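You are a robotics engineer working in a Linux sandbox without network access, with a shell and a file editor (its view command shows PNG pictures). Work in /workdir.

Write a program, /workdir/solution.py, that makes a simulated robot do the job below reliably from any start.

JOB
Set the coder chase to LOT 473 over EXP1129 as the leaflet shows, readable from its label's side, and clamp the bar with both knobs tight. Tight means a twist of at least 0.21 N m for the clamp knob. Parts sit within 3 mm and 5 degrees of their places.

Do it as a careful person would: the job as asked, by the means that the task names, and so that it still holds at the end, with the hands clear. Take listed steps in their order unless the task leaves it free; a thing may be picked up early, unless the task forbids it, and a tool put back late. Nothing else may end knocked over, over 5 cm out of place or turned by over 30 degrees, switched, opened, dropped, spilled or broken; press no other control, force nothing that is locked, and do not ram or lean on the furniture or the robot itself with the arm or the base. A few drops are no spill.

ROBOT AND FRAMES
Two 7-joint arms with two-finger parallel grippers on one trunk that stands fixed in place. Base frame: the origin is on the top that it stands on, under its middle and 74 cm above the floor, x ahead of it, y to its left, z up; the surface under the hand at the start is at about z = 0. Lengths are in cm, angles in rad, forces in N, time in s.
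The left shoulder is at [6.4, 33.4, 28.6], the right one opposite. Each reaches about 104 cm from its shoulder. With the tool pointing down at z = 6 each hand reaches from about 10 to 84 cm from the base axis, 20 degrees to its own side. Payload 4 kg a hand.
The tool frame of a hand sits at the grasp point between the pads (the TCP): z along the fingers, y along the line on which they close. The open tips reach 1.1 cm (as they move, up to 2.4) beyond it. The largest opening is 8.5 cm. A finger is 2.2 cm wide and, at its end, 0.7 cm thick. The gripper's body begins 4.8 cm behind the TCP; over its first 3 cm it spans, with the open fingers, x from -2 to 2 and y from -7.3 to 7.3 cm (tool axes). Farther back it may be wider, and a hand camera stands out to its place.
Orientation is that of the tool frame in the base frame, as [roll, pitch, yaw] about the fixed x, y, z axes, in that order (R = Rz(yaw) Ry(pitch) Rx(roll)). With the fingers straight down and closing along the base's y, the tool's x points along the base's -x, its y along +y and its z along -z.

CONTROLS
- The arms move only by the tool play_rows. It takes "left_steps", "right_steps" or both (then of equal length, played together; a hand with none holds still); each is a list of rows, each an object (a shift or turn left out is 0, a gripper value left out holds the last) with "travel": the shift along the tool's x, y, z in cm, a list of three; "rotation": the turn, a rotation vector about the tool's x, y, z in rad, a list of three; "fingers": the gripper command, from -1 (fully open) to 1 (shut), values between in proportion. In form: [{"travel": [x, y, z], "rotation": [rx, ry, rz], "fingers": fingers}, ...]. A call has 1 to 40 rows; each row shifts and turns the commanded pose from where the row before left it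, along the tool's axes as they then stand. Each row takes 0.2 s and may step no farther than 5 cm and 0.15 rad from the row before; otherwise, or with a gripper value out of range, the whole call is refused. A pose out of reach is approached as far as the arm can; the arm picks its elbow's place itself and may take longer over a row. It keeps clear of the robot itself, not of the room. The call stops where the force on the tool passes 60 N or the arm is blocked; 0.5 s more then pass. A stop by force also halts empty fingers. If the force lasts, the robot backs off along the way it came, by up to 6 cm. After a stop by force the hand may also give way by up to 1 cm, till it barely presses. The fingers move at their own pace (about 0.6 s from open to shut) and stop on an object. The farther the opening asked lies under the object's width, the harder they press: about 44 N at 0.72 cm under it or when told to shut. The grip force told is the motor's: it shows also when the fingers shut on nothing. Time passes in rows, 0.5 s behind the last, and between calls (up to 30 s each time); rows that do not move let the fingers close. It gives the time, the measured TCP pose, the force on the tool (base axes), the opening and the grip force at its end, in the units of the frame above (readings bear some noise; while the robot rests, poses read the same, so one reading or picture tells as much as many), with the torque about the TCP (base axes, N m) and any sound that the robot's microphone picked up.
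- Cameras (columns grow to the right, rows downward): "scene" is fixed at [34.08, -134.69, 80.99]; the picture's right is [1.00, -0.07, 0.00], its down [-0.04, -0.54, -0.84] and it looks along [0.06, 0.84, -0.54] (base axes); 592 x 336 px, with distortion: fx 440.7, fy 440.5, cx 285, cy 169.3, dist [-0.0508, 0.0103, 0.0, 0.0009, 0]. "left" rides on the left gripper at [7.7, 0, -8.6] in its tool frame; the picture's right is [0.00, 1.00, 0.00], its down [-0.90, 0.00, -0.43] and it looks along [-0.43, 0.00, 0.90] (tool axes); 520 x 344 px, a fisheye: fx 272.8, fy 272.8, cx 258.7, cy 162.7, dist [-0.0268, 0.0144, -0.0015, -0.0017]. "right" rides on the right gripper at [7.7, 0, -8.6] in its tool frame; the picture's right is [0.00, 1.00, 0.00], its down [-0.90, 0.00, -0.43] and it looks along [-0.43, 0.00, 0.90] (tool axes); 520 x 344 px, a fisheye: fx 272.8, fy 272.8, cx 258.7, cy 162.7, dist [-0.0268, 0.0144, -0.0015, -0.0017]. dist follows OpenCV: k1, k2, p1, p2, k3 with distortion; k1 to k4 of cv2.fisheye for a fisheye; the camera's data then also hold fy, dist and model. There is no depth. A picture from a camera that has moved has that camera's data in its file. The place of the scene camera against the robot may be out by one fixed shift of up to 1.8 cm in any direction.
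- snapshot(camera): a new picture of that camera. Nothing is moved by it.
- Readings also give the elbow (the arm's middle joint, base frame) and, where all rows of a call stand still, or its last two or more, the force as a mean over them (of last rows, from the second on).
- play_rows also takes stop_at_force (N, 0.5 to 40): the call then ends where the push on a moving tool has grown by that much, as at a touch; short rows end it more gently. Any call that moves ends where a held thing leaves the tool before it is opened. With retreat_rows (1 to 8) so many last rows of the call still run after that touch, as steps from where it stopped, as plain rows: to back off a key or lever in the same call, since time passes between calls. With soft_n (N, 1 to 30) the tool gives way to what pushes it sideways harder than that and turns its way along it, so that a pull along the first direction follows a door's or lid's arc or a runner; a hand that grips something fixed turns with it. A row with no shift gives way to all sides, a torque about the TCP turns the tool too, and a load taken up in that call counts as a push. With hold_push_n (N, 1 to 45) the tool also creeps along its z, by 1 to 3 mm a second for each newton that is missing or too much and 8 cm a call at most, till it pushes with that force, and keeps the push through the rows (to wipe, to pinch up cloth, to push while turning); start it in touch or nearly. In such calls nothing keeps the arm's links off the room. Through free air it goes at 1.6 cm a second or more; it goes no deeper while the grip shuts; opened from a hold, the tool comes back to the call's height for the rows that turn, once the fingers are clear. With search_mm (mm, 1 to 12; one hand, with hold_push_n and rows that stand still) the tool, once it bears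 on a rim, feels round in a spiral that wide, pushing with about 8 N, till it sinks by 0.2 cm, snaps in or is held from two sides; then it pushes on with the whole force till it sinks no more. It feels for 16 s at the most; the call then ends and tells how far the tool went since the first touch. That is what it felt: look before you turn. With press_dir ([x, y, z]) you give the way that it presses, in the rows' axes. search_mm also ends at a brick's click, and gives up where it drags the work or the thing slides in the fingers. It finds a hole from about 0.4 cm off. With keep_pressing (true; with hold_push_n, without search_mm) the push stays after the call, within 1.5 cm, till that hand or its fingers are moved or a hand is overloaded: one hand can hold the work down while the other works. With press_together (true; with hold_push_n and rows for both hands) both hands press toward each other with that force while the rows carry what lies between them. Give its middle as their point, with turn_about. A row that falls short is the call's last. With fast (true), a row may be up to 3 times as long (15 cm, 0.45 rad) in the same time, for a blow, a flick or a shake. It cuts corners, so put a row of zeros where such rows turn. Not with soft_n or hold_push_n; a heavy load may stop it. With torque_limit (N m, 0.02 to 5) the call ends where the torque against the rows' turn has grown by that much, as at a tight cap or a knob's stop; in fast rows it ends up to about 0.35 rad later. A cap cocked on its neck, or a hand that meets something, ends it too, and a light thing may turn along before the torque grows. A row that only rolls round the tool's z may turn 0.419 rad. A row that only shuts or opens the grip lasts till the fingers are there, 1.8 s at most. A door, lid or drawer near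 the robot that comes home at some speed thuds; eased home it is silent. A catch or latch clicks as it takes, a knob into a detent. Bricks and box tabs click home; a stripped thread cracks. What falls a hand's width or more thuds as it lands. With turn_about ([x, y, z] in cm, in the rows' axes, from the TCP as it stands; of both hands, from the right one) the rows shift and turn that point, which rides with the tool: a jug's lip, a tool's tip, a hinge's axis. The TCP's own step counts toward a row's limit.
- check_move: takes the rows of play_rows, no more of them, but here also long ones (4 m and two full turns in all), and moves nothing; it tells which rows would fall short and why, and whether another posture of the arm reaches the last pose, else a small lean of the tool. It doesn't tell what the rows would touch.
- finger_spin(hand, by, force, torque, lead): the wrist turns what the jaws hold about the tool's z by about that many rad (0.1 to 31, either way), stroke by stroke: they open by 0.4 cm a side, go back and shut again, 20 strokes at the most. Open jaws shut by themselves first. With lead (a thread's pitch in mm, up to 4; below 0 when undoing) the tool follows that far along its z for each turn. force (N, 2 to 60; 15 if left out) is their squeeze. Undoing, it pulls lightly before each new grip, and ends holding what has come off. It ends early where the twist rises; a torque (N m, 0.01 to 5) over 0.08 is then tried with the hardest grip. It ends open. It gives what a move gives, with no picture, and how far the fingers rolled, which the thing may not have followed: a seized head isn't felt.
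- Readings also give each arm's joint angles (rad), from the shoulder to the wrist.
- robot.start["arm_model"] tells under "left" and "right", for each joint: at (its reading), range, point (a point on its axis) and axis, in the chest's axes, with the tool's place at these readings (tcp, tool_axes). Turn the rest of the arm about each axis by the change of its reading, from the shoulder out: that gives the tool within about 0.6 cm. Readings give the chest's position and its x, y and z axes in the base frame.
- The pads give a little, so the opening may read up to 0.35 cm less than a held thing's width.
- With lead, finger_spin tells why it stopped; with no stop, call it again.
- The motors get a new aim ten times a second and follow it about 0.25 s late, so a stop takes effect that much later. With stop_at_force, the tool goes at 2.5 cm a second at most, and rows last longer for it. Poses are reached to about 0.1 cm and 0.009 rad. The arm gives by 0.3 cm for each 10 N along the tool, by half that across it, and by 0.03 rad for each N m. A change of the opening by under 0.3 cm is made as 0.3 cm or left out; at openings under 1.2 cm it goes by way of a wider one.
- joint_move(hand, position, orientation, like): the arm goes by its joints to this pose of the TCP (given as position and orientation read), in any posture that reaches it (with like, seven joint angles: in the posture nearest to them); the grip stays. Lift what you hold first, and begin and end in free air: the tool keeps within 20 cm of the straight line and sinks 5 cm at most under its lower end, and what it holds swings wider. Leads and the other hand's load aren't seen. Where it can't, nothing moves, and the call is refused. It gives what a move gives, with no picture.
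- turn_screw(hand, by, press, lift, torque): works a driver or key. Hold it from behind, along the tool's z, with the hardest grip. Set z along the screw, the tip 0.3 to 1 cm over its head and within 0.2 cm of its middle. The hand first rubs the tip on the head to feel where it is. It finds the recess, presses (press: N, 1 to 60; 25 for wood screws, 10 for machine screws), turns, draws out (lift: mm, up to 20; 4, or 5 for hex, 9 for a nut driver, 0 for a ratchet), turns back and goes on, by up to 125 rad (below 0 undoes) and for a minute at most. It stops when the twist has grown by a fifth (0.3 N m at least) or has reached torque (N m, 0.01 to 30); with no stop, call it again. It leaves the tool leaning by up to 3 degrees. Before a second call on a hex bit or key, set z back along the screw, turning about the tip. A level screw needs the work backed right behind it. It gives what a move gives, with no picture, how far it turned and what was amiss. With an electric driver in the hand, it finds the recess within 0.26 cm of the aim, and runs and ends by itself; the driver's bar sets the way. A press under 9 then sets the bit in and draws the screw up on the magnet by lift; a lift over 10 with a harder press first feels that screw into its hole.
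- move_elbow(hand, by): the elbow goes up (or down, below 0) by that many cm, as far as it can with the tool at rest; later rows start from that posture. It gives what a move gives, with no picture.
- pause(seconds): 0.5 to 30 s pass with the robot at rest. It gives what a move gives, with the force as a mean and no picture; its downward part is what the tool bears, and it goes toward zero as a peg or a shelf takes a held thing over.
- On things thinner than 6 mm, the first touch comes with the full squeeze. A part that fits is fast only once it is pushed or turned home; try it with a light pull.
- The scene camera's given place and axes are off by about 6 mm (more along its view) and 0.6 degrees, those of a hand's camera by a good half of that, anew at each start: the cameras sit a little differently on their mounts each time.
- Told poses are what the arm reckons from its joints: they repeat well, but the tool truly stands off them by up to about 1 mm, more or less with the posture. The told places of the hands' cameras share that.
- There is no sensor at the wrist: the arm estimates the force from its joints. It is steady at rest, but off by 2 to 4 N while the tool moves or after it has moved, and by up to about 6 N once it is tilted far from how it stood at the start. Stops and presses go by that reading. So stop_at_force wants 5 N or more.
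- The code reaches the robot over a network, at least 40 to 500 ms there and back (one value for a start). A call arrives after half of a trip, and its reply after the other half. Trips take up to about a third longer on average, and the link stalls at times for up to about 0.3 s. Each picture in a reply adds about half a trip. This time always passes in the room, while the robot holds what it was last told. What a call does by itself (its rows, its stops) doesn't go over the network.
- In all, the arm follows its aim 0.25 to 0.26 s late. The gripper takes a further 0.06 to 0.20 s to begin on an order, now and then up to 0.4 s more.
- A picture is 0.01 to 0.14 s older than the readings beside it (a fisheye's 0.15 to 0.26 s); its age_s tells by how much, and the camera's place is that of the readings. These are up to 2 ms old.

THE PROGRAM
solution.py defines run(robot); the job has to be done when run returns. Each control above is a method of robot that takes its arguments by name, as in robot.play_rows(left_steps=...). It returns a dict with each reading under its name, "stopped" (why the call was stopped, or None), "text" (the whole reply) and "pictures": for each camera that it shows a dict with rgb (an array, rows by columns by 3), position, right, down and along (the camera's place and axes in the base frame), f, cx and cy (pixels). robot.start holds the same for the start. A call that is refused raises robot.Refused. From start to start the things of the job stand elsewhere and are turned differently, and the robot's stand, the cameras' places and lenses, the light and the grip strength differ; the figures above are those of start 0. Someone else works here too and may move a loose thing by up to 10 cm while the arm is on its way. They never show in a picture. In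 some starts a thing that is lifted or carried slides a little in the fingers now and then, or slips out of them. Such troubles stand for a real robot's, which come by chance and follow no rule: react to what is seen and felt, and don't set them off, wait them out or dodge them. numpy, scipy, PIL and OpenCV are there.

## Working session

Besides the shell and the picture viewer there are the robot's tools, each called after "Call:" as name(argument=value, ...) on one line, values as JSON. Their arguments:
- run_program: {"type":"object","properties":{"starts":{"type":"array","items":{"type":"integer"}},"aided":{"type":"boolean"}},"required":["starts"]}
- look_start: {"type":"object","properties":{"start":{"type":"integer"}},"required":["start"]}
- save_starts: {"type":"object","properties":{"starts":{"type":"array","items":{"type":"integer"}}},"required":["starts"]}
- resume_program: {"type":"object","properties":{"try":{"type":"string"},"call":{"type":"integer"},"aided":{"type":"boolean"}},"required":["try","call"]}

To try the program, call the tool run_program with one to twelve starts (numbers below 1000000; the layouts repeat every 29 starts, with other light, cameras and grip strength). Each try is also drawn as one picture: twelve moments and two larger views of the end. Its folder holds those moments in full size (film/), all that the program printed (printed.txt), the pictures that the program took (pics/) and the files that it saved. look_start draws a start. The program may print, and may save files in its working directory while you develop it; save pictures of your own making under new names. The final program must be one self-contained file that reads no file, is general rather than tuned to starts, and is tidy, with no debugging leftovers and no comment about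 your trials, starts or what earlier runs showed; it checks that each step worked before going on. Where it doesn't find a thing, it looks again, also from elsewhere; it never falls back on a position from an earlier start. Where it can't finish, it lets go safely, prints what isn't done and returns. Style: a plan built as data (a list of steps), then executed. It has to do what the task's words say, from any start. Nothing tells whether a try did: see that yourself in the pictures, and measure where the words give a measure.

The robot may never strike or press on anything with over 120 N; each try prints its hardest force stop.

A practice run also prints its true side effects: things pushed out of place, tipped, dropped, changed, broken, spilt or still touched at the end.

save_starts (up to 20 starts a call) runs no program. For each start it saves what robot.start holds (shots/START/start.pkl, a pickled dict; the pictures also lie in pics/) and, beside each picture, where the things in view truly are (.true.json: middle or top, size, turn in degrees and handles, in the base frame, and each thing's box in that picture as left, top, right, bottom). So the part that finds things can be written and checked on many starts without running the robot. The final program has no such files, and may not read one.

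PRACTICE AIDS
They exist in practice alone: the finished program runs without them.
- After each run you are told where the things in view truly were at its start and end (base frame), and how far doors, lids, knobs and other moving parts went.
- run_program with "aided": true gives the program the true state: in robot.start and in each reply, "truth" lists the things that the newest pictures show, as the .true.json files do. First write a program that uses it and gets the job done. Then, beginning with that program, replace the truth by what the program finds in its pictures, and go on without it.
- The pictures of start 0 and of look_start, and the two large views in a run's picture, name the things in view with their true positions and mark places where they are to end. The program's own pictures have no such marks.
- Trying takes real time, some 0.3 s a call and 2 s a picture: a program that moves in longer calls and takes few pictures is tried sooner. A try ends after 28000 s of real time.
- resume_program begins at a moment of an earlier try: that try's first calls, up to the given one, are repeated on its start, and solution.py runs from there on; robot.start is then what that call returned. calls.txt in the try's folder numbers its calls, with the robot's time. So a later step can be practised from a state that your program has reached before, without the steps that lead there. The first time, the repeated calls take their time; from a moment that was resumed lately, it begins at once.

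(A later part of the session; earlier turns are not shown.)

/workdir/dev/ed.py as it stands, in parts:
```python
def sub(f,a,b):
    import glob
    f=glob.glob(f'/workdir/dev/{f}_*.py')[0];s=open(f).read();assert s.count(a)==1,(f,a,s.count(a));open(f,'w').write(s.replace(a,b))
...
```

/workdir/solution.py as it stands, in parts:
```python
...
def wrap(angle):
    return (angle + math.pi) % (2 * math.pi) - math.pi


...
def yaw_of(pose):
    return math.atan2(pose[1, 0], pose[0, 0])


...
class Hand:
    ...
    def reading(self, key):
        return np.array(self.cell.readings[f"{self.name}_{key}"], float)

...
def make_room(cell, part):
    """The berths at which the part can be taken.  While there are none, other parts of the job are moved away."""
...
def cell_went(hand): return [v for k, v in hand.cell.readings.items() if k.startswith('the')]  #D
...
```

```bash
cd /workdir; cat dev/build.sh; cat dev/ed.py; wc -l dev/p*.py; cat dev/p9_job.py
```

```text
#!/bin/bash
# dev/build.sh final  -> tidy file;  dev/build.sh [extra.py] -> with recorder
cd /workdir
if [ "$1" = final ]; then cat dev/p[0-9]*.py | grep -v '#D$' > solution.py; else cat dev/p[0-9]*.py "$@" dev/wrap.py > solution.py; fi
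python3 -c "import ast;ast.parse(open('solution.py').read())"; wc -l solution.py
def sub(f,a,b):
    import glob
    f=glob.glob(f'/workdir/dev/{f}_*.py')[0];s=open(f).read();assert s.count(a)==1,(f,a,s.count(a));open(f,'w').write(s.replace(a,b))
def cut(f,a,b,new):
    import glob
    f=glob.glob(f'/workdir/dev/{f}_*.py')[0];s=open(f).read();i=s.index(a);j=s.index(b,i) if b else len(s);open(f,'w').write(s[:i]+new+s[j:])
    18 dev/p0_head.py
   125 dev/p1_geom.py
   136 dev/p2_arm.py
   292 dev/p3_picture.py
    79 dev/p4_room.py
   447 dev/p5_parts.py
   255 dev/p6_hand.py
   230 dev/p7_cell.py
   240 dev/p8_grips.py
   544 dev/p9_job.py
  2366 total

# ---------------------------------------------------------------- handling the parts

ON_THE_BENCH = (0.2, 0.2, 0, 0, 0, 0.05)


def look_at(cell, hand, part):
    """Corrects the pose of a loose part from a picture taken above it."""
    picture, name = hand.picture(), str(part)
    shows = part in cell.take_in(picture)
    if part.kind == "bar" and part in cell.parts:
        part.pose, shows = fit_part(picture, part, part.pose, (1, 1, 0, 0, 0, 0.1))
    if not shows:
        hand.failures.append(hand.tool)
        cell.forget(part)
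    if not shows or str(part) != name:
        raise Trouble(f"{name} is not where it was")


def fit_load(hand, part, picture):
    """Corrects where the part sits in the fingers, between which it can slide and turn; tells whether it shows."""
    expected, across = picture.tool @ hand.held_at, np.abs(hand.held_at[1, :3])
    spread = np.r_[(0.12, 0.12, 0.5) * (1.1 - across), 0.005 + 0.1 * across]
    pose, shows = fit_part(picture, part, expected, (0, 0, 0.5, 0, 0, 0) if part.kind == "knob" else spread,
                           0.015 if part.look is None else 0.01)
    D('load', six(inverse(expected) @ pose))  #D
    if shows:
        hand.held_at = inverse(picture.tool) @ pose
    return shows


def measure_load(hand):
    """A new picture in which the held part is allowed for, and whether that shows in the fingers."""
    picture = hand.picture()
    shows = fit_load(hand, hand.load, picture)
    picture.blockers += Part(hand.load.kind, picture.tool @ hand.held_at).solids()
    return picture, shows


def gripped(hand, part):
    """Whether the shut fingers hold the part; notes where.  If it is hidden from the camera, its width has to do.

    Any hold on a fallen block will do, since that is looked at again after it is set down.
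    """
    grip = hand.berth.grip
    hand.held_at = inverse(grip.tool)
    if part.kind == "fallen":
        return hand.opening > EMPTY
    picture = hand.picture()
    pose, shows = fit_part(picture, part, part.pose, ON_THE_BENCH)
    hidden = not picture.sees(part.face()).all()
    if shows or not hidden:
        hand.held_at = inverse(picture.tool) @ pose
    if part.kind == "type" and not hidden:
        hand.held_at[:3, :3] = grip.tool[:3, :3].T
        shows = fit_load(hand, part, picture)
        part.look = face_look(picture, picture.tool @ hand.held_at)
    D('held', six(grip.tool @ hand.held_at), hidden)  #D
    return (shows or hidden) and -0.45 < hand.opening - grip.width < 0.25


def grasp(cell, part, berth):
    """Looks at the part from above it and grips it where it now is."""
    hand, part.pose, part.look = berth.hand, berth.pose, None
    hand.travel(berth.way_in()[0], berth.opening)
    if part.kind != "fallen":
        look_at(cell, hand, part)
    D('take', hand.name, str(part), six(inverse(berth.pose) @ part.pose), xyy(part.pose), part.match, berth.opening, six(berth.grip.tool))  #D
    again = taking_berths(cell, part, [part.pose], [hand], [berth.grip])
    if not again or max(np.divide(apart(part.pose, berth.pose), (2.5, 0.4))) > 1:
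        raise Trouble(f"{part} has to be taken in another way")
    hand.berth = berth = again[0]
    way = berth.way_in()
    hand.follow(way[:6], 0.6, berth.opening)
    if hand.feel(way[6:]):
        hand.set_fingers(0)
        D('gripped', hand.opening, hand.reading("gripper_force"))  #D
        if gripped(hand, part):
            hand.load = part
            return
        cell.forget(part)
    hand.failures.append(way[0])
    hand.let_go()
    raise Trouble(f"{part} was not gripped")


def take(cell, part, berth):
    grasp(cell, part, berth)
    berth.hand.leave()


def set_down(cell, berth):
    """Stands the held part on the bench."""
    hand, part = berth.hand, berth.hand.load
    hand.travel(berth.way_in()[0])
    picture, _ = measure_load(hand)
    cell.take_in(picture)
    if not berths(cell, part, [berth.pose], [hand], [berth.grip], (1.2,), (berth.rise,)):
        raise Trouble(f"the place for {part} is taken")
    hand.berth = berth
    way = way_out(berth.pose @ inverse(hand.held_at), berth.rise)[::-1]
    hand.follow(way[:6], 0.6)
    hand.feel([*way[6:], raised(way[-1], -0.4)], 6)
    hand.let_go()
    part.pose = berth.pose


def slide_clear(cell, bar):
    """Grips the bar by an end and slides it sideways to where the fingers get round its middle, if that can be done."""
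    solids = cell.low_solids(bar.pose, [bar]) + cell.fixtures
    for berth, shift in itertools.product(taking_berths(cell, bar, bar.likes(bar.pose), None, BAR_END_GRIPS), (2, -2)):
        hand, pose = berth.hand, berth.pose @ frame((0, shift, 0))
        if (min(solid.distance(bar.balls(pose)[:, :3]).min() for solid in solids) > 1.4
                and berths(cell, bar, [pose], [hand], [berth.grip]) and berths(cell, bar, bar.likes(pose))):
            grasp(cell, bar, berth)
            hand.feel([shifted(hand.tool, (pose - berth.pose)[:3, 3])], 15)
            return hand.let_go()


def make_room(cell, part):
    """The berths at which the part can be taken.  While there are none, other parts of the job are moved away."""
    def gap(other):
        return min(solid.distance(part.pose[:3, 3]) for solid in other.solids())

    if part.kind == "bar" and not taking_berths(cell, part, part.likes(part.pose)):
        slide_clear(cell, part)
    others = [other for other in cell.loose() if other is not part and (other.sign or other.kind) in NEEDED]
    for other in sorted(others, key=gap)[:4]:
        if gap(other) > 9 or taking_berths(cell, part, part.likes(part.pose)):
            break
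        takes = taking_berths(cell, other, other.likes(other.pose))
        carry = plan_relay(cell, other, takes, UPRIGHT[other.kind], cell.chase.pose, lambda pose: 0, Carry(), 9)
        if carry.take is not None:
            take(cell, other, carry.take)
            set_down(cell, carry.leave)
    takes = taking_berths(cell, part, part.likes(part.pose))
    if not takes:
        cell.forget(part)
        raise Trouble(f"no hand has room to take {part}")
    return takes


def block_on_chase(cell, pictures):
    """The block that stands or lies on the chase's plate, or None.  A standing one is told by its sign."""
    chase = cell.chase.pose
    blots, middles = zip(*(blot_on_chase(picture, chase, cell.over_chase()) for picture in pictures))
    standing, lying = (fit_silhouettes(blots, np.median(middles, axis=0), rests)
                       for rests in ([UPRIGHT["type"]], (*LYING, ON_ITS_HEAD)))
    read = [read_block(picture, (chase @ standing.pose)[:3, 3], cell.bank) for picture in pictures]
    read = [block for block in read if block.match > 0.85]
    D('examined', [(b.sign, round(b.match, 2), xyy(b.pose).round(2)) for b in read], lying.match, (chase @ lying.pose @ frame((0, 0, -1.9)))[:3, 3])  #D
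    if len(read) > 1:
        return Part("fallen", read[0].pose)
    return Part("fallen", chase @ lying.pose) if lying.match > 0.5 else None


def pictures_of(cell, points):
    """Pictures of these points from three sides."""
    hands, pictures = [hand for hand in cell.hands if hand.calibrated], []
    for _ in range(3):
        used = [yaw_of(picture.tool) for picture in pictures]
        pictures.append(cell.view(points, np.ones(len(points)), [points.mean(axis=0)], 22, hands, used))
        cell.take_in(pictures[-1])
    return pictures


def examine(cell, spot):
    """The block that has fallen at that spot; None if there is none."""
    pictures = pictures_of(cell, spot[None])
    if spot[2] > CHASE_TOP:
        return block_on_chase(cell, pictures)
    blots = [blot_on_bench(picture, spot, cell.low_solids(frame(spot))) for picture in pictures]
    part = fit_silhouettes(blots, spot, (UPRIGHT["type"], *LYING, ON_ITS_HEAD))
    D('examined', part.match, (part.pose @ frame((0, 0, -1.9)))[:3, 3], part.pose[:3, 2])  #D
    return part if part.match > 0.72 and part.pose[2, 2] < 0.5 else None


def suspects(cell, picture):
    """The spots at which the picture may show a fallen block, on the bench or on the chase."""
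    blot, middle = blot_on_chase(picture, cell.chase.pose, cell.over_chase())
    on_chase = blot.covered.mean() > 0.008 and fit_silhouettes([blot], middle, (UPRIGHT["type"], *LYING)).match > 0.45
    D('  on chase', blot.covered.mean(), on_chase)  #D
    spots = find_fallen(picture, cell.low_solids(picture.pose, reach=90))
    return spots + [apply(cell.chase.pose, middle)] if on_chase else spots


def wanted(cell, kind, sign=""):
    """A loose part of that kind.  If none is known it is looked for, and fallen blocks are stood up to be read."""
    def known():
        return [part for part in cell.loose() if (part.kind, part.sign) == (kind, sign)]

    def suspected():
        return [spot for picture in cell.pictures[-1:] if kind == "type" for spot in suspects(cell, picture)
                if all(np.linalg.norm(spot - other) > 2.5 for other in cleared)]

    cleared = []
    for _ in range(8):
        found = cell.search(lambda: known() or suspected(), cell.last_seen.get(sign or kind))
        if known():
            return max(known(), key=lambda part: part.match)
        if not found:
            break
        fallen, cell.pictures = examine(cell, found[0]), []
        if fallen is None:
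            cleared.append(found[0])
        else:
            cell.parts.append(fallen)
            try:
                carry = plan_righting(cell, fallen, make_room(cell, fallen))
            finally:
                cell.forget(fallen)
            take(cell, fallen, carry.take)
            set_down(cell, carry.leave)
            cell.last_seen[sign] = fallen.pose
    raise Trouble(f"{Part(kind, None, sign)} is not in sight")


def bring(cell, part, seat, berths_for):
    """Gets the part into a hand with a grip that suits its seat, which is given in the chase's axes.

    The hand ends above the seat.
    """
    for _ in range(6):
        ends = berths_for(cell, part, cell.chase.pose @ seat)
        carry = plan_carry(cell, part, make_room(cell, part), ends)
        hand = carry.take.hand
        if not hand.calibrated:
            cell.calibrate(hand)
            continue
        take(cell, part, carry.take)
        if carry.leave in ends:
            hand.travel(carry.leave.way_in()[0])
            hand.berth = carry.leave
            return hand
        set_down(cell, carry.leave)
    raise Trouble(f"{part} cannot be brought to its place")


def feel_way_in(hand, height):
    """As long as the tool is above that height, feels round under a light push, twice at the most."""
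    for _ in range(2):
        if hand.tool[2, 3] > height:
            hand.play([{}] * 2, hold_push_n=6, search_mm=4, press_dir=(-hand.tool[2, :3]).tolist())
            D('searched', hand.tool[2, 3] - height, xyy(hand.tool), six(hand.tool)[3:], hand.reading("contact_force"), cell_went(hand))  #D


def cell_went(hand): return [v for k, v in hand.cell.readings.items() if k.startswith('the')]  #D
def lower_into_place(cell, hand, entry, beyond=0.0):
    """Lowers the held part to its berth and returns how far above that it ends.

    It feels for the way in where the part meets an edge, which lies entry above the berth.  A bar that has gone on
    just one stud is not lifted again, since it would jam there.
    """
    part, berth = hand.load, hand.berth
    in_chase = inverse(cell.chase.pose) @ berth.pose
    down, entered = (0.35, entry - 0.5) if part.kind == "bar" else (entry / 2, entry / 2)
    for _ in range(3):
        picture, shows = measure_load(hand)
        cell.fit_chase(picture)
        goal = cell.chase.pose @ in_chase @ inverse(hand.held_at)
        way = way_out(goal, berth.rise)[::-1]
        if not shows or apart(goal, berth.pose @ berth.grip.tool)[1] > 0.25:
            raise Trouble(f"{part} has slid too far in the fingers")
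        hand.follow([tool for tool in way if tool[2, 3] > goal[2, 3] + entry + 0.5], 0.5)
        hand.feel([raised(goal, -beyond)])
        feel_way_in(hand, goal[2, 3] + down)
        if (hand.tool - goal)[2, 3] < entered:
            return (hand.tool - goal)[2, 3]
        hand.leave()
    hand.calibrated = False
    raise Trouble(f"{part} does not go into its place")


def check_seat(cell, hand, part, seat):
    """How high the part stands above its seat; None if neither this view nor a second one shows it there."""
    def seen_in(picture):
        seated = cell.chase.pose @ seat
        rise, slant = (1.0, 0.08) if part.kind == "bar" else (0.5, 0.003)
        pose, shows = fit_part(picture, part, seated, (0.04, 0.04, rise, 0.003, slant, 0.02))
        D('seated', six(inverse(seated) @ pose), shows)  #D
        return (pose - seated)[2, 3] if shows else None

    part.look = None
    height = seen_in(hand.picture())
    if height is None:
        spot = (cell.chase.pose @ seat)[None, :3, 3]
        picture = cell.view(spot, np.ones(1), spot, 21, [hand], [yaw_of(hand.tool)])
        cell.fit_chase(picture)
        height = seen_in(picture)
    return height


def place(cell, part, seat, berths_for, entry, beyond=0.0):
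    """Sets a part on its seat.  Returns how high above the seat it was felt and is seen (None if it is not)."""
    hand = bring(cell, part, seat, berths_for)
    short = (hand.berth.pose - cell.chase.pose @ seat)[2, 3]
    felt = short + lower_into_place(cell, hand, entry - short, beyond)
    hand.let_go()
    return felt, check_seat(cell, hand, part, seat)


def fill(cell, kind, sign, seat, *how):
    """Places a part of that kind, unless one that was lost above the seat has dropped into it.

    Returns the part and its two heights.
    """
    part, lost = Part(kind, cell.chase.pose @ seat, sign), cell.last_seen.get(sign or kind)
    if lost is not None and np.linalg.norm((lost - part.pose)[:2, 3]) < 5:
        height = check_seat(cell, cell.busy, part, seat)
        if height is not None:
            cell.parts.append(part)
            del cell.last_seen[sign or kind]
            return part, height, height
    part = wanted(cell, kind, sign)
    return part, *place(cell, part, seat, *how)


def press_home(cell, part, seat):
    """Pushes a block down with the shut fingers; returns how far above its seat it is then felt and seen."""
    berth = first_of(pocket_berths(cell, part, cell.chase.pose @ seat), f"press {part} home")
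    hand, tool = berth.hand, berth.way_in()[0]
    hand.travel(tool, 0)
    hand.berth = berth
    tool = shifted(tool, (cell.chase.pose @ seat - tool)[:3, 3] - tip_reach(0) * tool[:3, 2])
    hand.follow([raised(tool, 4)], 0.5)
    hand.feel([tool], 12)
    felt = (hand.tool - tool)[2, 3]
    hand.leave()
    hand.set_fingers(berth.opening)
    return felt, check_seat(cell, hand, part, seat)


def swing_onto_stud(cell, bar, seat, hole):
    """Turns a bar that is on one stud about that hole until the other end goes down; returns its two heights."""
    seated, berth = cell.chase.pose @ seat, make_room(cell, bar)[0]
    hand, off = berth.hand, wrap(yaw_of(seated) - yaw_of(bar.pose))
    grasp(cell, bar, berth)
    down = (seated @ berth.grip.tool)[2, 3]
    for swing in (off, 0.015, -0.03):
        if hand.tool[2, 3] > down + 0.35:
            hand.feel([frame(hole) @ flat(0, 0, swing) @ frame(-hole) @ hand.tool])
            feel_way_in(hand, down + 0.35)
    felt = hand.tool[2, 3] - down
    hand.let_go()
    return felt, check_seat(cell, hand, bar, seat)


def recover(cell):
    """After a trouble, the hands end empty and above the parts, and the chase's place is known."""
    for hand in cell.hands:
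        if hand.load:
            hand.play([{}])
            hand.leave()
        elif hand.berth:
            hand.let_go()
    if cell.leaflet is not None and not cell.search(lambda: cell.chase in cell.parts, cell.last_seen.get("chase")):
        raise Trouble("the chase is not in sight")
    for hand in cell.hands:
        if hand.load:
            set_down(cell, spare_berth(cell, hand))


# ---------------------------------------------------------------- the steps of the job

LEAD, THREAD_LENGTH = 0.125, 0.78
TIGHT_ENOUGH, HAND_TIGHT = 0.28, 0.45  # in N m; the job asks for 0.21


def survey(cell):
    if cell.leaflet is None:
        cell.look_round()
    cell.search(lambda: cell.chase in cell.parts and not cell.lacking())
    if cell.chase not in cell.parts:
        raise Trouble("the chase is not in sight")


def set_type(cell, sign, pocket):
    seat = pocket_place(pocket)
    part, felt, height = fill(cell, "type", sign, seat, pocket_berths, TYPE_HEIGHT - HEAD_HEIGHT)
    if height is not None and min(height, felt) > 0.4:
        felt, height = press_home(cell, part, seat)
    if height is None or min(height, felt) > 0.4:
        cell.forget(part)
        raise Trouble(f"{part} does not sit in its pocket")
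    part.pose, part.placed, cell.filled[pocket] = cell.chase.pose @ seat, True, part


def lay_bar(cell):
    """A bar that was lost or did not go down is looked for on the chase, and dealt with as it lies there."""
    seat, holes = frame((0, 0, SHOULDER + BAR_HEIGHT)), [(-STUD_X, 0, 0), (STUD_X, 0, 0)]
    part, down = None, []
    if cell.lacking()["bar"] and "bar" in cell.last_seen:
        points = apply(cell.chase.pose @ seat, [(x, 0, 0) for x in span(BAR_HALF[0], 1)])
        part = find_bar_on_chase(pictures_of(cell, points), cell.chase.pose)
        D('bar on chase', part and (six(inverse(cell.chase.pose) @ part.pose).round(2).tolist(), part.match))  #D
    if part is not None:
        cell.parts.append(part)
        down = [hole for hole, due in zip(apply(part.pose, holes), apply(cell.chase.pose @ seat, holes))
                if np.linalg.norm(hole - due) < 0.7]
    if len(down) == 2:
        felt = height = 0
    elif len(down) == 1 and abs(part.pose[2, 0]) > 0.05:
        felt, height = swing_onto_stud(cell, part, seat, down[0])
    else:
        part = wanted(cell, "bar")
        felt, height = place(cell, part, seat, bar_berths, STUD_TIP - SHOULDER, 0.2)
    if (felt if height is None else height) > 0.7:
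        cell.forget(part)
        raise Trouble("the bar does not lie on the type")
    part.pose, part.placed = cell.chase.pose @ seat, True


def knob_place(x):
    return frame((x, 0, SHOULDER + BAR_HEIGHT + KNOB_HEIGHT))


def put_knob(cell, x):
    seat = raised(knob_place(x), THREAD_LENGTH)
    part, _, height = fill(cell, "knob", "", seat, knob_berths, STUD_TIP - SHOULDER - BAR_HEIGHT - THREAD_LENGTH, 0.3)
    if height is None:
        cell.forget(part)
        raise Trouble("the knob does not sit on its stud")
    part.pose, part.placed = cell.chase.pose @ seat, True


def twist_by_steps(hand, way, idle):
    """Turns the gripped knob on in small steps, at most until it is hand tight; tells whether it is tight enough.

    The twist is read at rest, since after a stop by torque the hand swings back and takes the knob with it.
    """
    twists = []
    for tool, onward in zip(way, way[1:]):
        if hand.play(rows_along(tool, [onward], 1))["stopped"]:
            raise Trouble("the hand meets something at the knob")
        twists.append(hand.reading("moment")[2] - idle)
        if len(twists) > 1 and twists[-1] > HAND_TIGHT:
            break
    D('twists', np.array(twists), idle, hand.reading("gripper_force"))  #D
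    return sorted(twists)[-2] > TIGHT_ENOUGH


def turn_tight(hand, part, knob, lowest):
    """Runs the knob down between the fingers, stroke by stroke, and twists it tight once it resists or is due to.

    After each stroke the hand takes for the stud's axis the place to which the knob has drawn it.
    """
    grip, way = hand.berth.grip, stroke(knob, hand.berth.grip)
    idle, resists, tight = [], False, False
    for _ in range(round(2 * math.pi / STROKE_ANGLE * (THREAD_LENGTH / LEAD + 2))):
        at = int(np.argmin([apart(hand.tool, tool)[1] for tool in way]))
        hand.follow(way[max(at - 1, 0)::-1])
        if apart(hand.tool, way[0])[0] > 0.1:
            hand.follow(way[:1])
        idle.append(hand.reading("moment")[2])
        hand.set_fingers(0)
        if hand.opening < grip.width - 0.7:
            raise Trouble("the knob is not between the fingers")
        begun = hand.tool @ inverse(grip.tool)
        if resists or knob[2, 3] < lowest + 0.01:
            tight, resists = twist_by_steps(hand, way, np.median(idle[-9:])), False
        else:
            resists = bool(hand.play(rows_along(way[0], list(way[1:]), 1), torque_limit=0.4)["stopped"])
        ended = hand.tool @ inverse(grip.tool)
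        sunk = (STROKE_ANGLE / 2 - yaw_of(inverse(knob) @ ended)) / (2 * math.pi) * LEAD
        D('stroke', int(resists), hand.opening, hand.reading("moment")[2], idle[-1], hand.reading("contact_force"), (begun - knob)[:3, 3], (ended - knob)[:3, 3], xyy(ended)[3])  #D
        knob = shifted(knob, (*((begun + ended) / 2 - knob)[:2, 3], max(-sunk, lowest - knob[2, 3])))
        part.pose, way = shifted(part.pose, (0, 0, (knob - part.pose)[2, 3])), stroke(knob, grip)
        hand.set_fingers(hand.berth.opening)
        if tight and len(idle) > 2:
            return hand.follow([knob @ grip.tool])
    raise Trouble("the knob does not get tight")


def tighten_knob(cell, x):
    seat = knob_place(x)
    part = min(cell.parts, key=lambda p: apart(p.pose, cell.chase.pose @ seat)[0] + 99 * (p.kind != "knob"))
    berth = first_of(turning_berths(cell, part, cell.chase.pose @ seat), "turn the knob")
    hand, turned = berth.hand, inverse(cell.chase.pose) @ berth.pose
    if not hand.calibrated:
        cell.calibrate(hand)
    hand.travel(berth.way_in()[0], berth.opening)
    hand.berth = berth
    cell.fit_chase(hand.picture())
    lowest = (cell.chase.pose @ seat)[2, 3]
    knob = raised(cell.chase.pose @ turned, part.pose[2, 3] - lowest)
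    way = berth.way_in(knob)
    hand.follow(way[1:-3], 0.6)
    if not hand.feel(way[-3:]):
        raise Trouble("the fingers do not get round the knob")
    try:
        turn_tight(hand, part, knob, lowest)
    except Trouble:
        hand.failures.append(berth.way_in()[0])
        raise
    hand.leave()
    height = check_seat(cell, hand, part, seat)
    if part.pose[2, 3] > lowest + 0.2 and (height is None or height > 0.4):
        raise Trouble("the knob sticks before it is down")


def clear_hands(cell):
    for hand in cell.hands:
        hand.withdraw()


LINES = ("LOT 473", "EXP1129")
PLAN = [
    ("find the parts", survey),
    *((f"set {sign} in line {row + 1}", set_type, sign, (row, column))
      for row, line in enumerate(LINES) for column, sign in enumerate(line) if sign != " "),
    ("lay the bar over the studs", lay_bar),
    ("put a knob on the left stud", put_knob, -STUD_X),
    ("put a knob on the right stud", put_knob, STUD_X),
    ("tighten the left knob", tighten_knob, -STUD_X),
    ("tighten the right knob", tighten_knob, STUD_X),
    ("clear the hands", clear_hands),
]


def attempt(cell, name, step, *arguments):
    """Does a step, and does it again after a trouble; tells whether it is done."""
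    for count in range(8):
        try:
            if count:
                recover(cell)
            step(cell, *arguments)
            return True
        except Trouble as trouble:
            print(f"{name}: {trouble}")
            D('TROUBLE', trouble)  #D
    return False


def run(robot):
    cell = Cell(robot)
    for index, step in enumerate(PLAN):
        if SKIP(cell, index): continue  #D
        if not attempt(cell, *step):
            for last_step in (recover, clear_hands):
                with contextlib.suppress(Trouble):
                    last_step(cell)
            print("Not done:", "; ".join(name for name, *_ in PLAN[index:]))
            return
    print("The chase is set and clamped.")
```

```bash
cd /workdir; cat > tmp/e.py <<'EOF'
exec(open('/workdir/dev/ed.py').read())
sub('p9',"if (felt if height is None else height) > 0.7:","if max(felt, height or 0) > 0.7:")
sub('p9',"""    seated, berth = cell.chase.pose @ seat, make_room(cell, bar)[0]
    hand, off = berth.hand, wrap(yaw_of(seated) - yaw_of(bar.pose))
""","""    berth = min(make_room(cell, bar), key=lambda berth: berth.cost + 9 * (not berth.hand.calibrated))
    hand, seated = berth.hand, cell.chase.pose @ seat
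    off = wrap(yaw_of(seated) - yaw_of(bar.pose))
""")
sub('p9',"""def cell_went(hand): return [v for k, v in hand.cell.readings.items() if k.startswith('the')]  #D
""","")
sub('p9',""", hand.reading("contact_force"), cell_went(hand))  #D""",""", hand.reading("contact_force"))  #D""")
EOF
python3 tmp/e.py; grep -n "class Berth" -A32 dev/p8_grips.py; dev/build.sh final; awk 'length>120' solution.py; grep -n "D(\|#D\|SKIP" solution.py; python3 -m pyflakes solution.py 2>&1 | head
```

```text
56:class Berth:
57-    """A hand at a part that has the given pose, with the opening and the way out for which there is room."""
58-    hand: Hand
59-    grip: Grip
60-    pose: np.ndarray
61-    opening: float
62-    rise: float
63-    cost: float
64-
65-    def way_in(self, pose=None):
66-        return way_out((self.pose if pose is None else pose) @ self.grip.tool, self.rise)[::-1]
67-
68-
69-def from_above(pose, grip):
70-    return (pose @ grip.tool)[2, 2] < -0.6
71-
72-
73-def berths(cell, part, poses, hands=None, grips=None, plays=(2.0, 1.2, 0.7), rises=(4.3, 1.0), cost=0.0, nearer=0.0):
74-    """All the ways in which a hand can stand at the part, were it at one of these poses.
75-
76-    With nearer, the fingers may come that much closer to the things round it.
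77-    """
78-    among, found = [solid.grown(-nearer) for solid in cell.low_solids(poses[0], [part])], []
79-    for hand, pose, grip in itertools.product(hands or cell.hands, poses, grips or GRIPS[part.kind]):
80-        tool, load = pose @ grip.tool, part.balls(inverse(grip.tool))
81-        if not from_above(pose, grip) or hand.arm.room(hand.arm.posture(tool[None]))[0] < 0:
82-            continue
83-        for rise, play in itertools.product(rises, plays):
84-            way = way_out(tool, rise)
85-            slack = min(hand.slack(way, grip.width + play, among=among).min(),
86-                        hand.slack(way[:1], grip.width, among=among)[0])
87-            if slack > 0 and hand.slack(way[-1:], grip.width + play, load)[0] > -1:
88-                reach = hand.arm.room(hand.arm.posture(way)).min()
2338 solution.py
387:        score = sum(cv2.filter2D(np.asarray(layer, np.float32), -1, w, borderType=cv2.BORDER_CONSTANT)
772:        turned = cv2.warpAffine(blur(image, 2.6), cv2.getRotationMatrix2D((32, 32), -degrees, 1), image.shape)
python3.13: No module named pyflakes
```

```bash
cd /workdir; cat dev/p0_head.py dev/p1_geom.py dev/p2_arm.py | grep -v '#D$'
```

```text
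"""Set the coder chase to LOT 473 over EXP1129 and clamp the bar with both knobs.

Lengths are in cm, angles in rad, forces in N.  The job is the list PLAN at the end of this file.
"""
import collections
import contextlib
import copy
import heapq
import itertools
import math
from dataclasses import dataclass, field

import cv2
import numpy as np
from scipy.ndimage import map_coordinates
from scipy.optimize import least_squares, minimize
from scipy.spatial.transform import Rotation

# ---------------------------------------------------------------- geometry

UP = np.array([0.0, 0.0, 1.0])


class Trouble(Exception):
    """A step did not work out."""


class Declined(Trouble):
    """The robot refused a call."""


def wrap(angle):
    return (angle + math.pi) % (2 * math.pi) - math.pi


def turn(rotvec):
    return Rotation.from_rotvec(rotvec).as_matrix()


def turn_vector(matrix):
    return Rotation.from_matrix(matrix).as_rotvec()


def frame(position=(0, 0, 0), rotvec=(0, 0, 0)):
    """A 4 x 4 pose."""
    pose = np.eye(4)
    pose[:3, :3], pose[:3, 3] = turn(np.array(rotvec, float)), position
    return pose


def flat(x, y, yaw, z=0.0):
    """The pose of something that stands level."""
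    return frame((x, y, z), (0, 0, yaw))


def yaw_of(pose):
    return math.atan2(pose[1, 0], pose[0, 0])


def inverse(pose):
    return np.linalg.inv(pose)


def apply(pose, points):
    return np.asarray(points, float) @ pose[:3, :3].T + pose[:3, 3]


def shifted(pose, shift):
    """The pose moved along the base axes."""
    return frame(shift) @ pose


def raised(pose, height):
    return shifted(pose, (0, 0, height))


def apart(a, b):
    """Distance and angle between two poses."""
    return np.linalg.norm(a[:3, 3] - b[:3, 3]), np.linalg.norm(turn_vector(a[:3, :3].T @ b[:3, :3]))


def between(a, b, share):
    """The pose part of the straight way from a to b."""
    step = inverse(a) @ b
    return a @ frame(step[:3, 3] * share, turn_vector(step[:3, :3]) * share)


def pointing_down(x, y, z, yaw, lean=0.0):
    """A tool pose with the camera toward yaw, leaning about the line on which the fingers close."""
    return flat(x, y, yaw, z) @ frame(rotvec=(math.pi, 0, 0)) @ frame(rotvec=(0, lean, 0))


@dataclass
class Box:
    pose: np.ndarray
    half: np.ndarray

    def grown(self, margin):
        return Box(self.pose, self.half + margin)

    def distance(self, points):
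        beyond = np.abs((points - self.pose[:3, 3]) @ self.pose[:3, :3]) - self.half
        return np.linalg.norm(np.maximum(beyond, 0), axis=-1) + np.minimum(beyond.max(axis=-1), 0)

    def hides(self, eye, points):
        """Whether the box lies between the eye and each point."""
        start = (eye - self.pose[:3, 3]) @ self.pose[:3, :3]
        way = (points - eye) @ self.pose[:3, :3]
        way = np.where(np.abs(way) < 1e-9, 1e-9, way)
        a, b = (-self.half - start) / way, (self.half - start) / way
        enter, leave = np.minimum(a, b).max(axis=-1), np.maximum(a, b).min(axis=-1)
        return (enter < leave) & (enter < 0.998) & (leave > 0)


def box(pose, low, high):
    """A box between two corners that are given in the axes of pose."""
    low, high = np.array(low, float), np.array(high, float)
    return Box(pose @ frame((low + high) / 2), (high - low) / 2)


@dataclass
class Rod:
    a: np.ndarray
    b: np.ndarray
    radius: float

    def distance(self, points):
        way = self.b - self.a
        share = np.clip((points - self.a) @ way / max(way @ way, 1e-9), 0, 1)
        return np.linalg.norm(points - self.a - share[..., None] * way, axis=-1) - self.radius

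    def hides(self, eye, points):
        sight, way, gap = points - eye, self.b - self.a, eye - self.a
        ss, sw, sg = (sight * sight).sum(-1), sight @ way, sight @ gap
        share = np.clip((ss * (way @ gap) - sw * sg) / np.maximum(ss * (way @ way) - sw * sw, 1e-9), 0, 1)
        along = np.clip((sw * share - sg) / ss, 0, 1)
        return self.distance(eye + along[..., None] * sight) < 0


def rod(a, b, radius):
    return Rod(np.array(a, float), np.array(b, float), radius)


# ---------------------------------------------------------------- the robot's body

FULL_OPENING = 8.5
MAST = [rod((0, 0, 9), (-16, 0, 74), 2.3), rod((-16, 0, 74), (-16, 0, 92), 3.0),
        rod((0, 0, 0), (0, 0, 4), 4.6), box(np.eye(4), (-11.5, -3.2, 8.5), (-3, 3.2, 13)),
        box(np.eye(4), (-4, -2.7, 8.7), (7.7, 2.7, 10.6))]
PALM = np.array([(0, 0, -9.5, 4.1), (0, 0, -13, 4.1), (0, 0, -17, 4.1), (0, 0, -21, 4.1), (0, 0, -26, 4.6),
                 (7.7, 0, -10.2, 2.4), (4.8, 0, -12, 1.6), (-4.4, 0, -11.5, 2.3),
                 (5.6, -3, -17, 2.3), (5.6, 0, -17, 2.3), (5.6, 3, -17, 2.3)])
JOINT_MARGINS = (0.1, 0.1, 0, 0.015, 0.1, 0.08, 0.1)
LEVERS = np.array([70, 70, 40, 55, 20, 35, 14])


def tip_reach(opening):
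    """How far the finger tips stand beyond the TCP: they swing forward as they close."""
    return math.sqrt(5.712 ** 2 - (min(opening, FULL_OPENING) / 2 - 0.49) ** 2) - 3.24


def hand_balls(opening):
    """Balls (x, y, z, radius) in the tool's axes that cover the hand."""
    tip, half, balls = tip_reach(opening), opening / 2, []
    for side in (-1, 1):
        balls += [(x, side * (half + 0.35), tip - back, 0.4) for x in (-0.75, 0, 0.75) for back in (0.4, 1.1)]
        balls += [(x, side * (half + 0.6), tip - 2.3, 0.8) for x in (-0.45, 0.45)]
        balls += [(0, side * (half + 1.2), tip - 4.6, 1.7), (0, side * (0.55 * half + 3.0), -5.5, 2.0)]
    return np.vstack([balls, PALM])


def finger_boxes(tool, opening):
    """What the fingers and their links cover in the hand's own pictures."""
    tip, half, boxes = tip_reach(opening), opening / 2, [box(tool, (-2.2, -4.5, -9), (2.2, 4.5, -4.6))]
    for side in (-1, 1):
        for width, inner, outer, near, far in ((1.2, -0.05, 0.9, 0.1, -1.5), (1.2, -0.05, 1.5, -1.5, -3.9),
                                               (2.0, -0.2, 3.6, -3.4, -9)):
            low, high = sorted((side * (half + inner), side * (half + outer)))
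            boxes.append(box(tool, (-width, low, tip + far), (width, high, tip + near)))
    return boxes


class Arm:
    """The links and joints of one arm."""

    def __init__(self, name, start):
        model = start["arm_model"][name]
        points, axes = np.array(model["point"]), np.array(model["axis"])
        tcp = np.array(model["tcp"])
        for j, angle in enumerate(model["at"]):
            back = turn(-axes[j] / np.linalg.norm(axes[j]) * angle)
            points[j + 1:] = (points[j + 1:] - points[j]) @ back.T + points[j]
            axes[j + 1:] = axes[j + 1:] @ back.T
            tcp = back @ (tcp - points[j]) + points[j]
        self.name = name
        self.signs = np.sign(axes.sum(axis=1))
        self.limits = np.array(model["range"])
        self.shoulder = np.array([*points[0, :2], points[1, 2]]) + start["chest position"]
        self.upper, self.fore = points[3, 2] - points[1, 2], points[5, 2] - points[3, 2]
        self.hand = tcp[2] - points[5, 2]

    def posture(self, tools):
        """The joint angles, with the elbow straight above the line from shoulder to wrist, for an array of poses."""
        way = tools[:, :3, 3] - self.hand * tools[:, :3, 2] - self.shoulder
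        length, out = np.linalg.norm(way, axis=1), np.hypot(way[:, 0], way[:, 1])
        bend = (length ** 2 - self.upper ** 2 - self.fore ** 2) / (2 * self.upper * self.fore)
        q = np.zeros((len(tools), 7))
        q[:, 0], q[:, 3] = np.arctan2(way[:, 1], way[:, 0]), np.arccos(np.clip(bend, -1, 1))
        q[:, 1] = np.arctan2(out, way[:, 2]) - np.arctan2(self.fore * np.sin(q[:, 3]),
                                                          self.upper + self.fore * np.cos(q[:, 3]))
        forearm = Rotation.from_euler("ZY", np.c_[q[:, 0], q[:, 1] + q[:, 3]]).as_matrix()
        rest = forearm.transpose(0, 2, 1) @ tools[:, :3, :3] * (-1, -1, 1)
        side = np.where(rest[:, 0, 2] < 0, -1, 1)
        q[:, 4] = np.arctan2(side * rest[:, 1, 2], side * rest[:, 0, 2])
        q[:, 5] = side * np.arccos(np.clip(rest[:, 2, 2], -1, 1))
        q[:, 6] = np.arctan2(side * rest[:, 2, 1], -side * rest[:, 2, 0])
        return q * self.signs

    def links(self, postures):
        """The tool poses, elbows and wrists for an array of joint angles."""
        q = postures * self.signs
        upper = Rotation.from_euler("ZYZ", q[:, :3]).as_matrix()
        fore = upper @ Rotation.from_rotvec(q[:, 3:4] * (0, 1, 0)).as_matrix()
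        elbows = self.shoulder + self.upper * upper[:, :, 2]
        wrists = elbows + self.fore * fore[:, :, 2]
        tools = np.tile(np.eye(4), (len(q), 1, 1))
        tools[:, :3, :3] = fore @ Rotation.from_euler("ZYZ", q[:, 4:]).as_matrix() * (-1, -1, 1)
        tools[:, :3, 3] = wrists + self.hand * tools[:, :3, 2]
        return tools, elbows, wrists

    def room(self, postures):
        """How far each posture keeps from the ends of the joints and from a stretched arm."""
        room = np.minimum(postures - self.limits[:, 0], self.limits[:, 1] - postures) - JOINT_MARGINS
        return np.minimum(room.min(axis=1), postures[:, 3] - 0.25)

    def link_balls(self, elbows, wrists):
        """Centres and radii of the balls that cover the upper arm and the forearm."""
        shares = np.linspace(0, 1, 7)[None, :, None]
        upper = self.shoulder + (elbows[:, None] - self.shoulder) * shares[:, 2:]
        fore = elbows[:, None] + (wrists - elbows)[:, None] * shares[:, 1:]
        return np.concatenate([upper, fore], axis=1), np.array([6, 6, 6, 6.5, 7, 6, 5.5, 5, 5, 5, 5.5])

    def column(self):
        return [rod((*self.shoulder[:2], 0), self.shoulder - 12 * UP, 4.8),
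                rod(self.shoulder - 10 * UP, self.shoulder, 6.0)]

    def solids(self, tool, elbow):
        """The arm as it stands in the way of the other one, or of a camera."""
        wrist = tool[:3, 3] - self.hand * tool[:3, 2]
        return self.column() + [rod(self.shoulder, elbow, 6.0), rod(elbow, wrist, 5.5),
                                rod(wrist, apply(tool, (0, 0, -10)), 5.0)]

    def polar(self, tool):
        """A tool pose as the wrist's bearing, distance and height, the hand's spin and its tilt."""
        way = tool[:3, 3] - self.hand * tool[:3, 2] - self.shoulder
        bearing = math.atan2(way[1], way[0])
        axes = turn(-bearing * UP) @ tool[:3, :3]
        pivot = np.cross(-UP, axes[:, 2])
        tilt = pivot * math.acos(np.clip(-axes[2, 2], -1, 1)) / max(np.linalg.norm(pivot), 1e-9)
        return np.array([bearing, math.hypot(*way[:2]), way[2], yaw_of(turn(-tilt) @ axes), *tilt[:2]])

    def from_polar(self, values):
        """The tool poses for an array of polar values."""
        bearing, out, height, spin = values[:, :4].T
        zero = np.zeros(len(values))
        axes = (Rotation.from_rotvec(np.c_[zero, zero, bearing]) * Rotation.from_rotvec(np.c_[values[:, 4:], zero])
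                * Rotation.from_rotvec(np.c_[zero, zero, spin])).as_matrix() * (1, -1, -1)
        tools = np.tile(np.eye(4), (len(values), 1, 1))
        tools[:, :3, :3] = axes
        tools[:, :3, 3] = (self.shoulder + np.c_[out * np.cos(bearing), out * np.sin(bearing), height]
                           + self.hand * axes[:, :, 2])
        return tools


def sweep(a, b):
    """Postures, close together, on the joints' straight way from a to b."""
    return np.linspace(a, b, int(np.linalg.norm((b - a) * LEVERS) / 2) + 2)
```

```bash
cd /workdir; cp solution.py dev/final_a.py; tail -30 solution.py
```

```text
    ("put a knob on the right stud", put_knob, STUD_X),
    ("tighten the left knob", tighten_knob, -STUD_X),
    ("tighten the right knob", tighten_knob, STUD_X),
    ("clear the hands", clear_hands),
]


def attempt(cell, name, step, *arguments):
    """Does a step, and does it again after a trouble; tells whether it is done."""
    for count in range(8):
        try:
            if count:
                recover(cell)
            step(cell, *arguments)
            return True
        except Trouble as trouble:
            print(f"{name}: {trouble}")
    return False


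def run(robot):
    cell = Cell(robot)
    for index, step in enumerate(PLAN):
        if not attempt(cell, *step):
            for last_step in (recover, clear_hands):
                with contextlib.suppress(Trouble):
                    last_step(cell)
            print("Not done:", "; ".join(name for name, *_ in PLAN[index:]))
            return
    print("The chase is set and clamped.")
```

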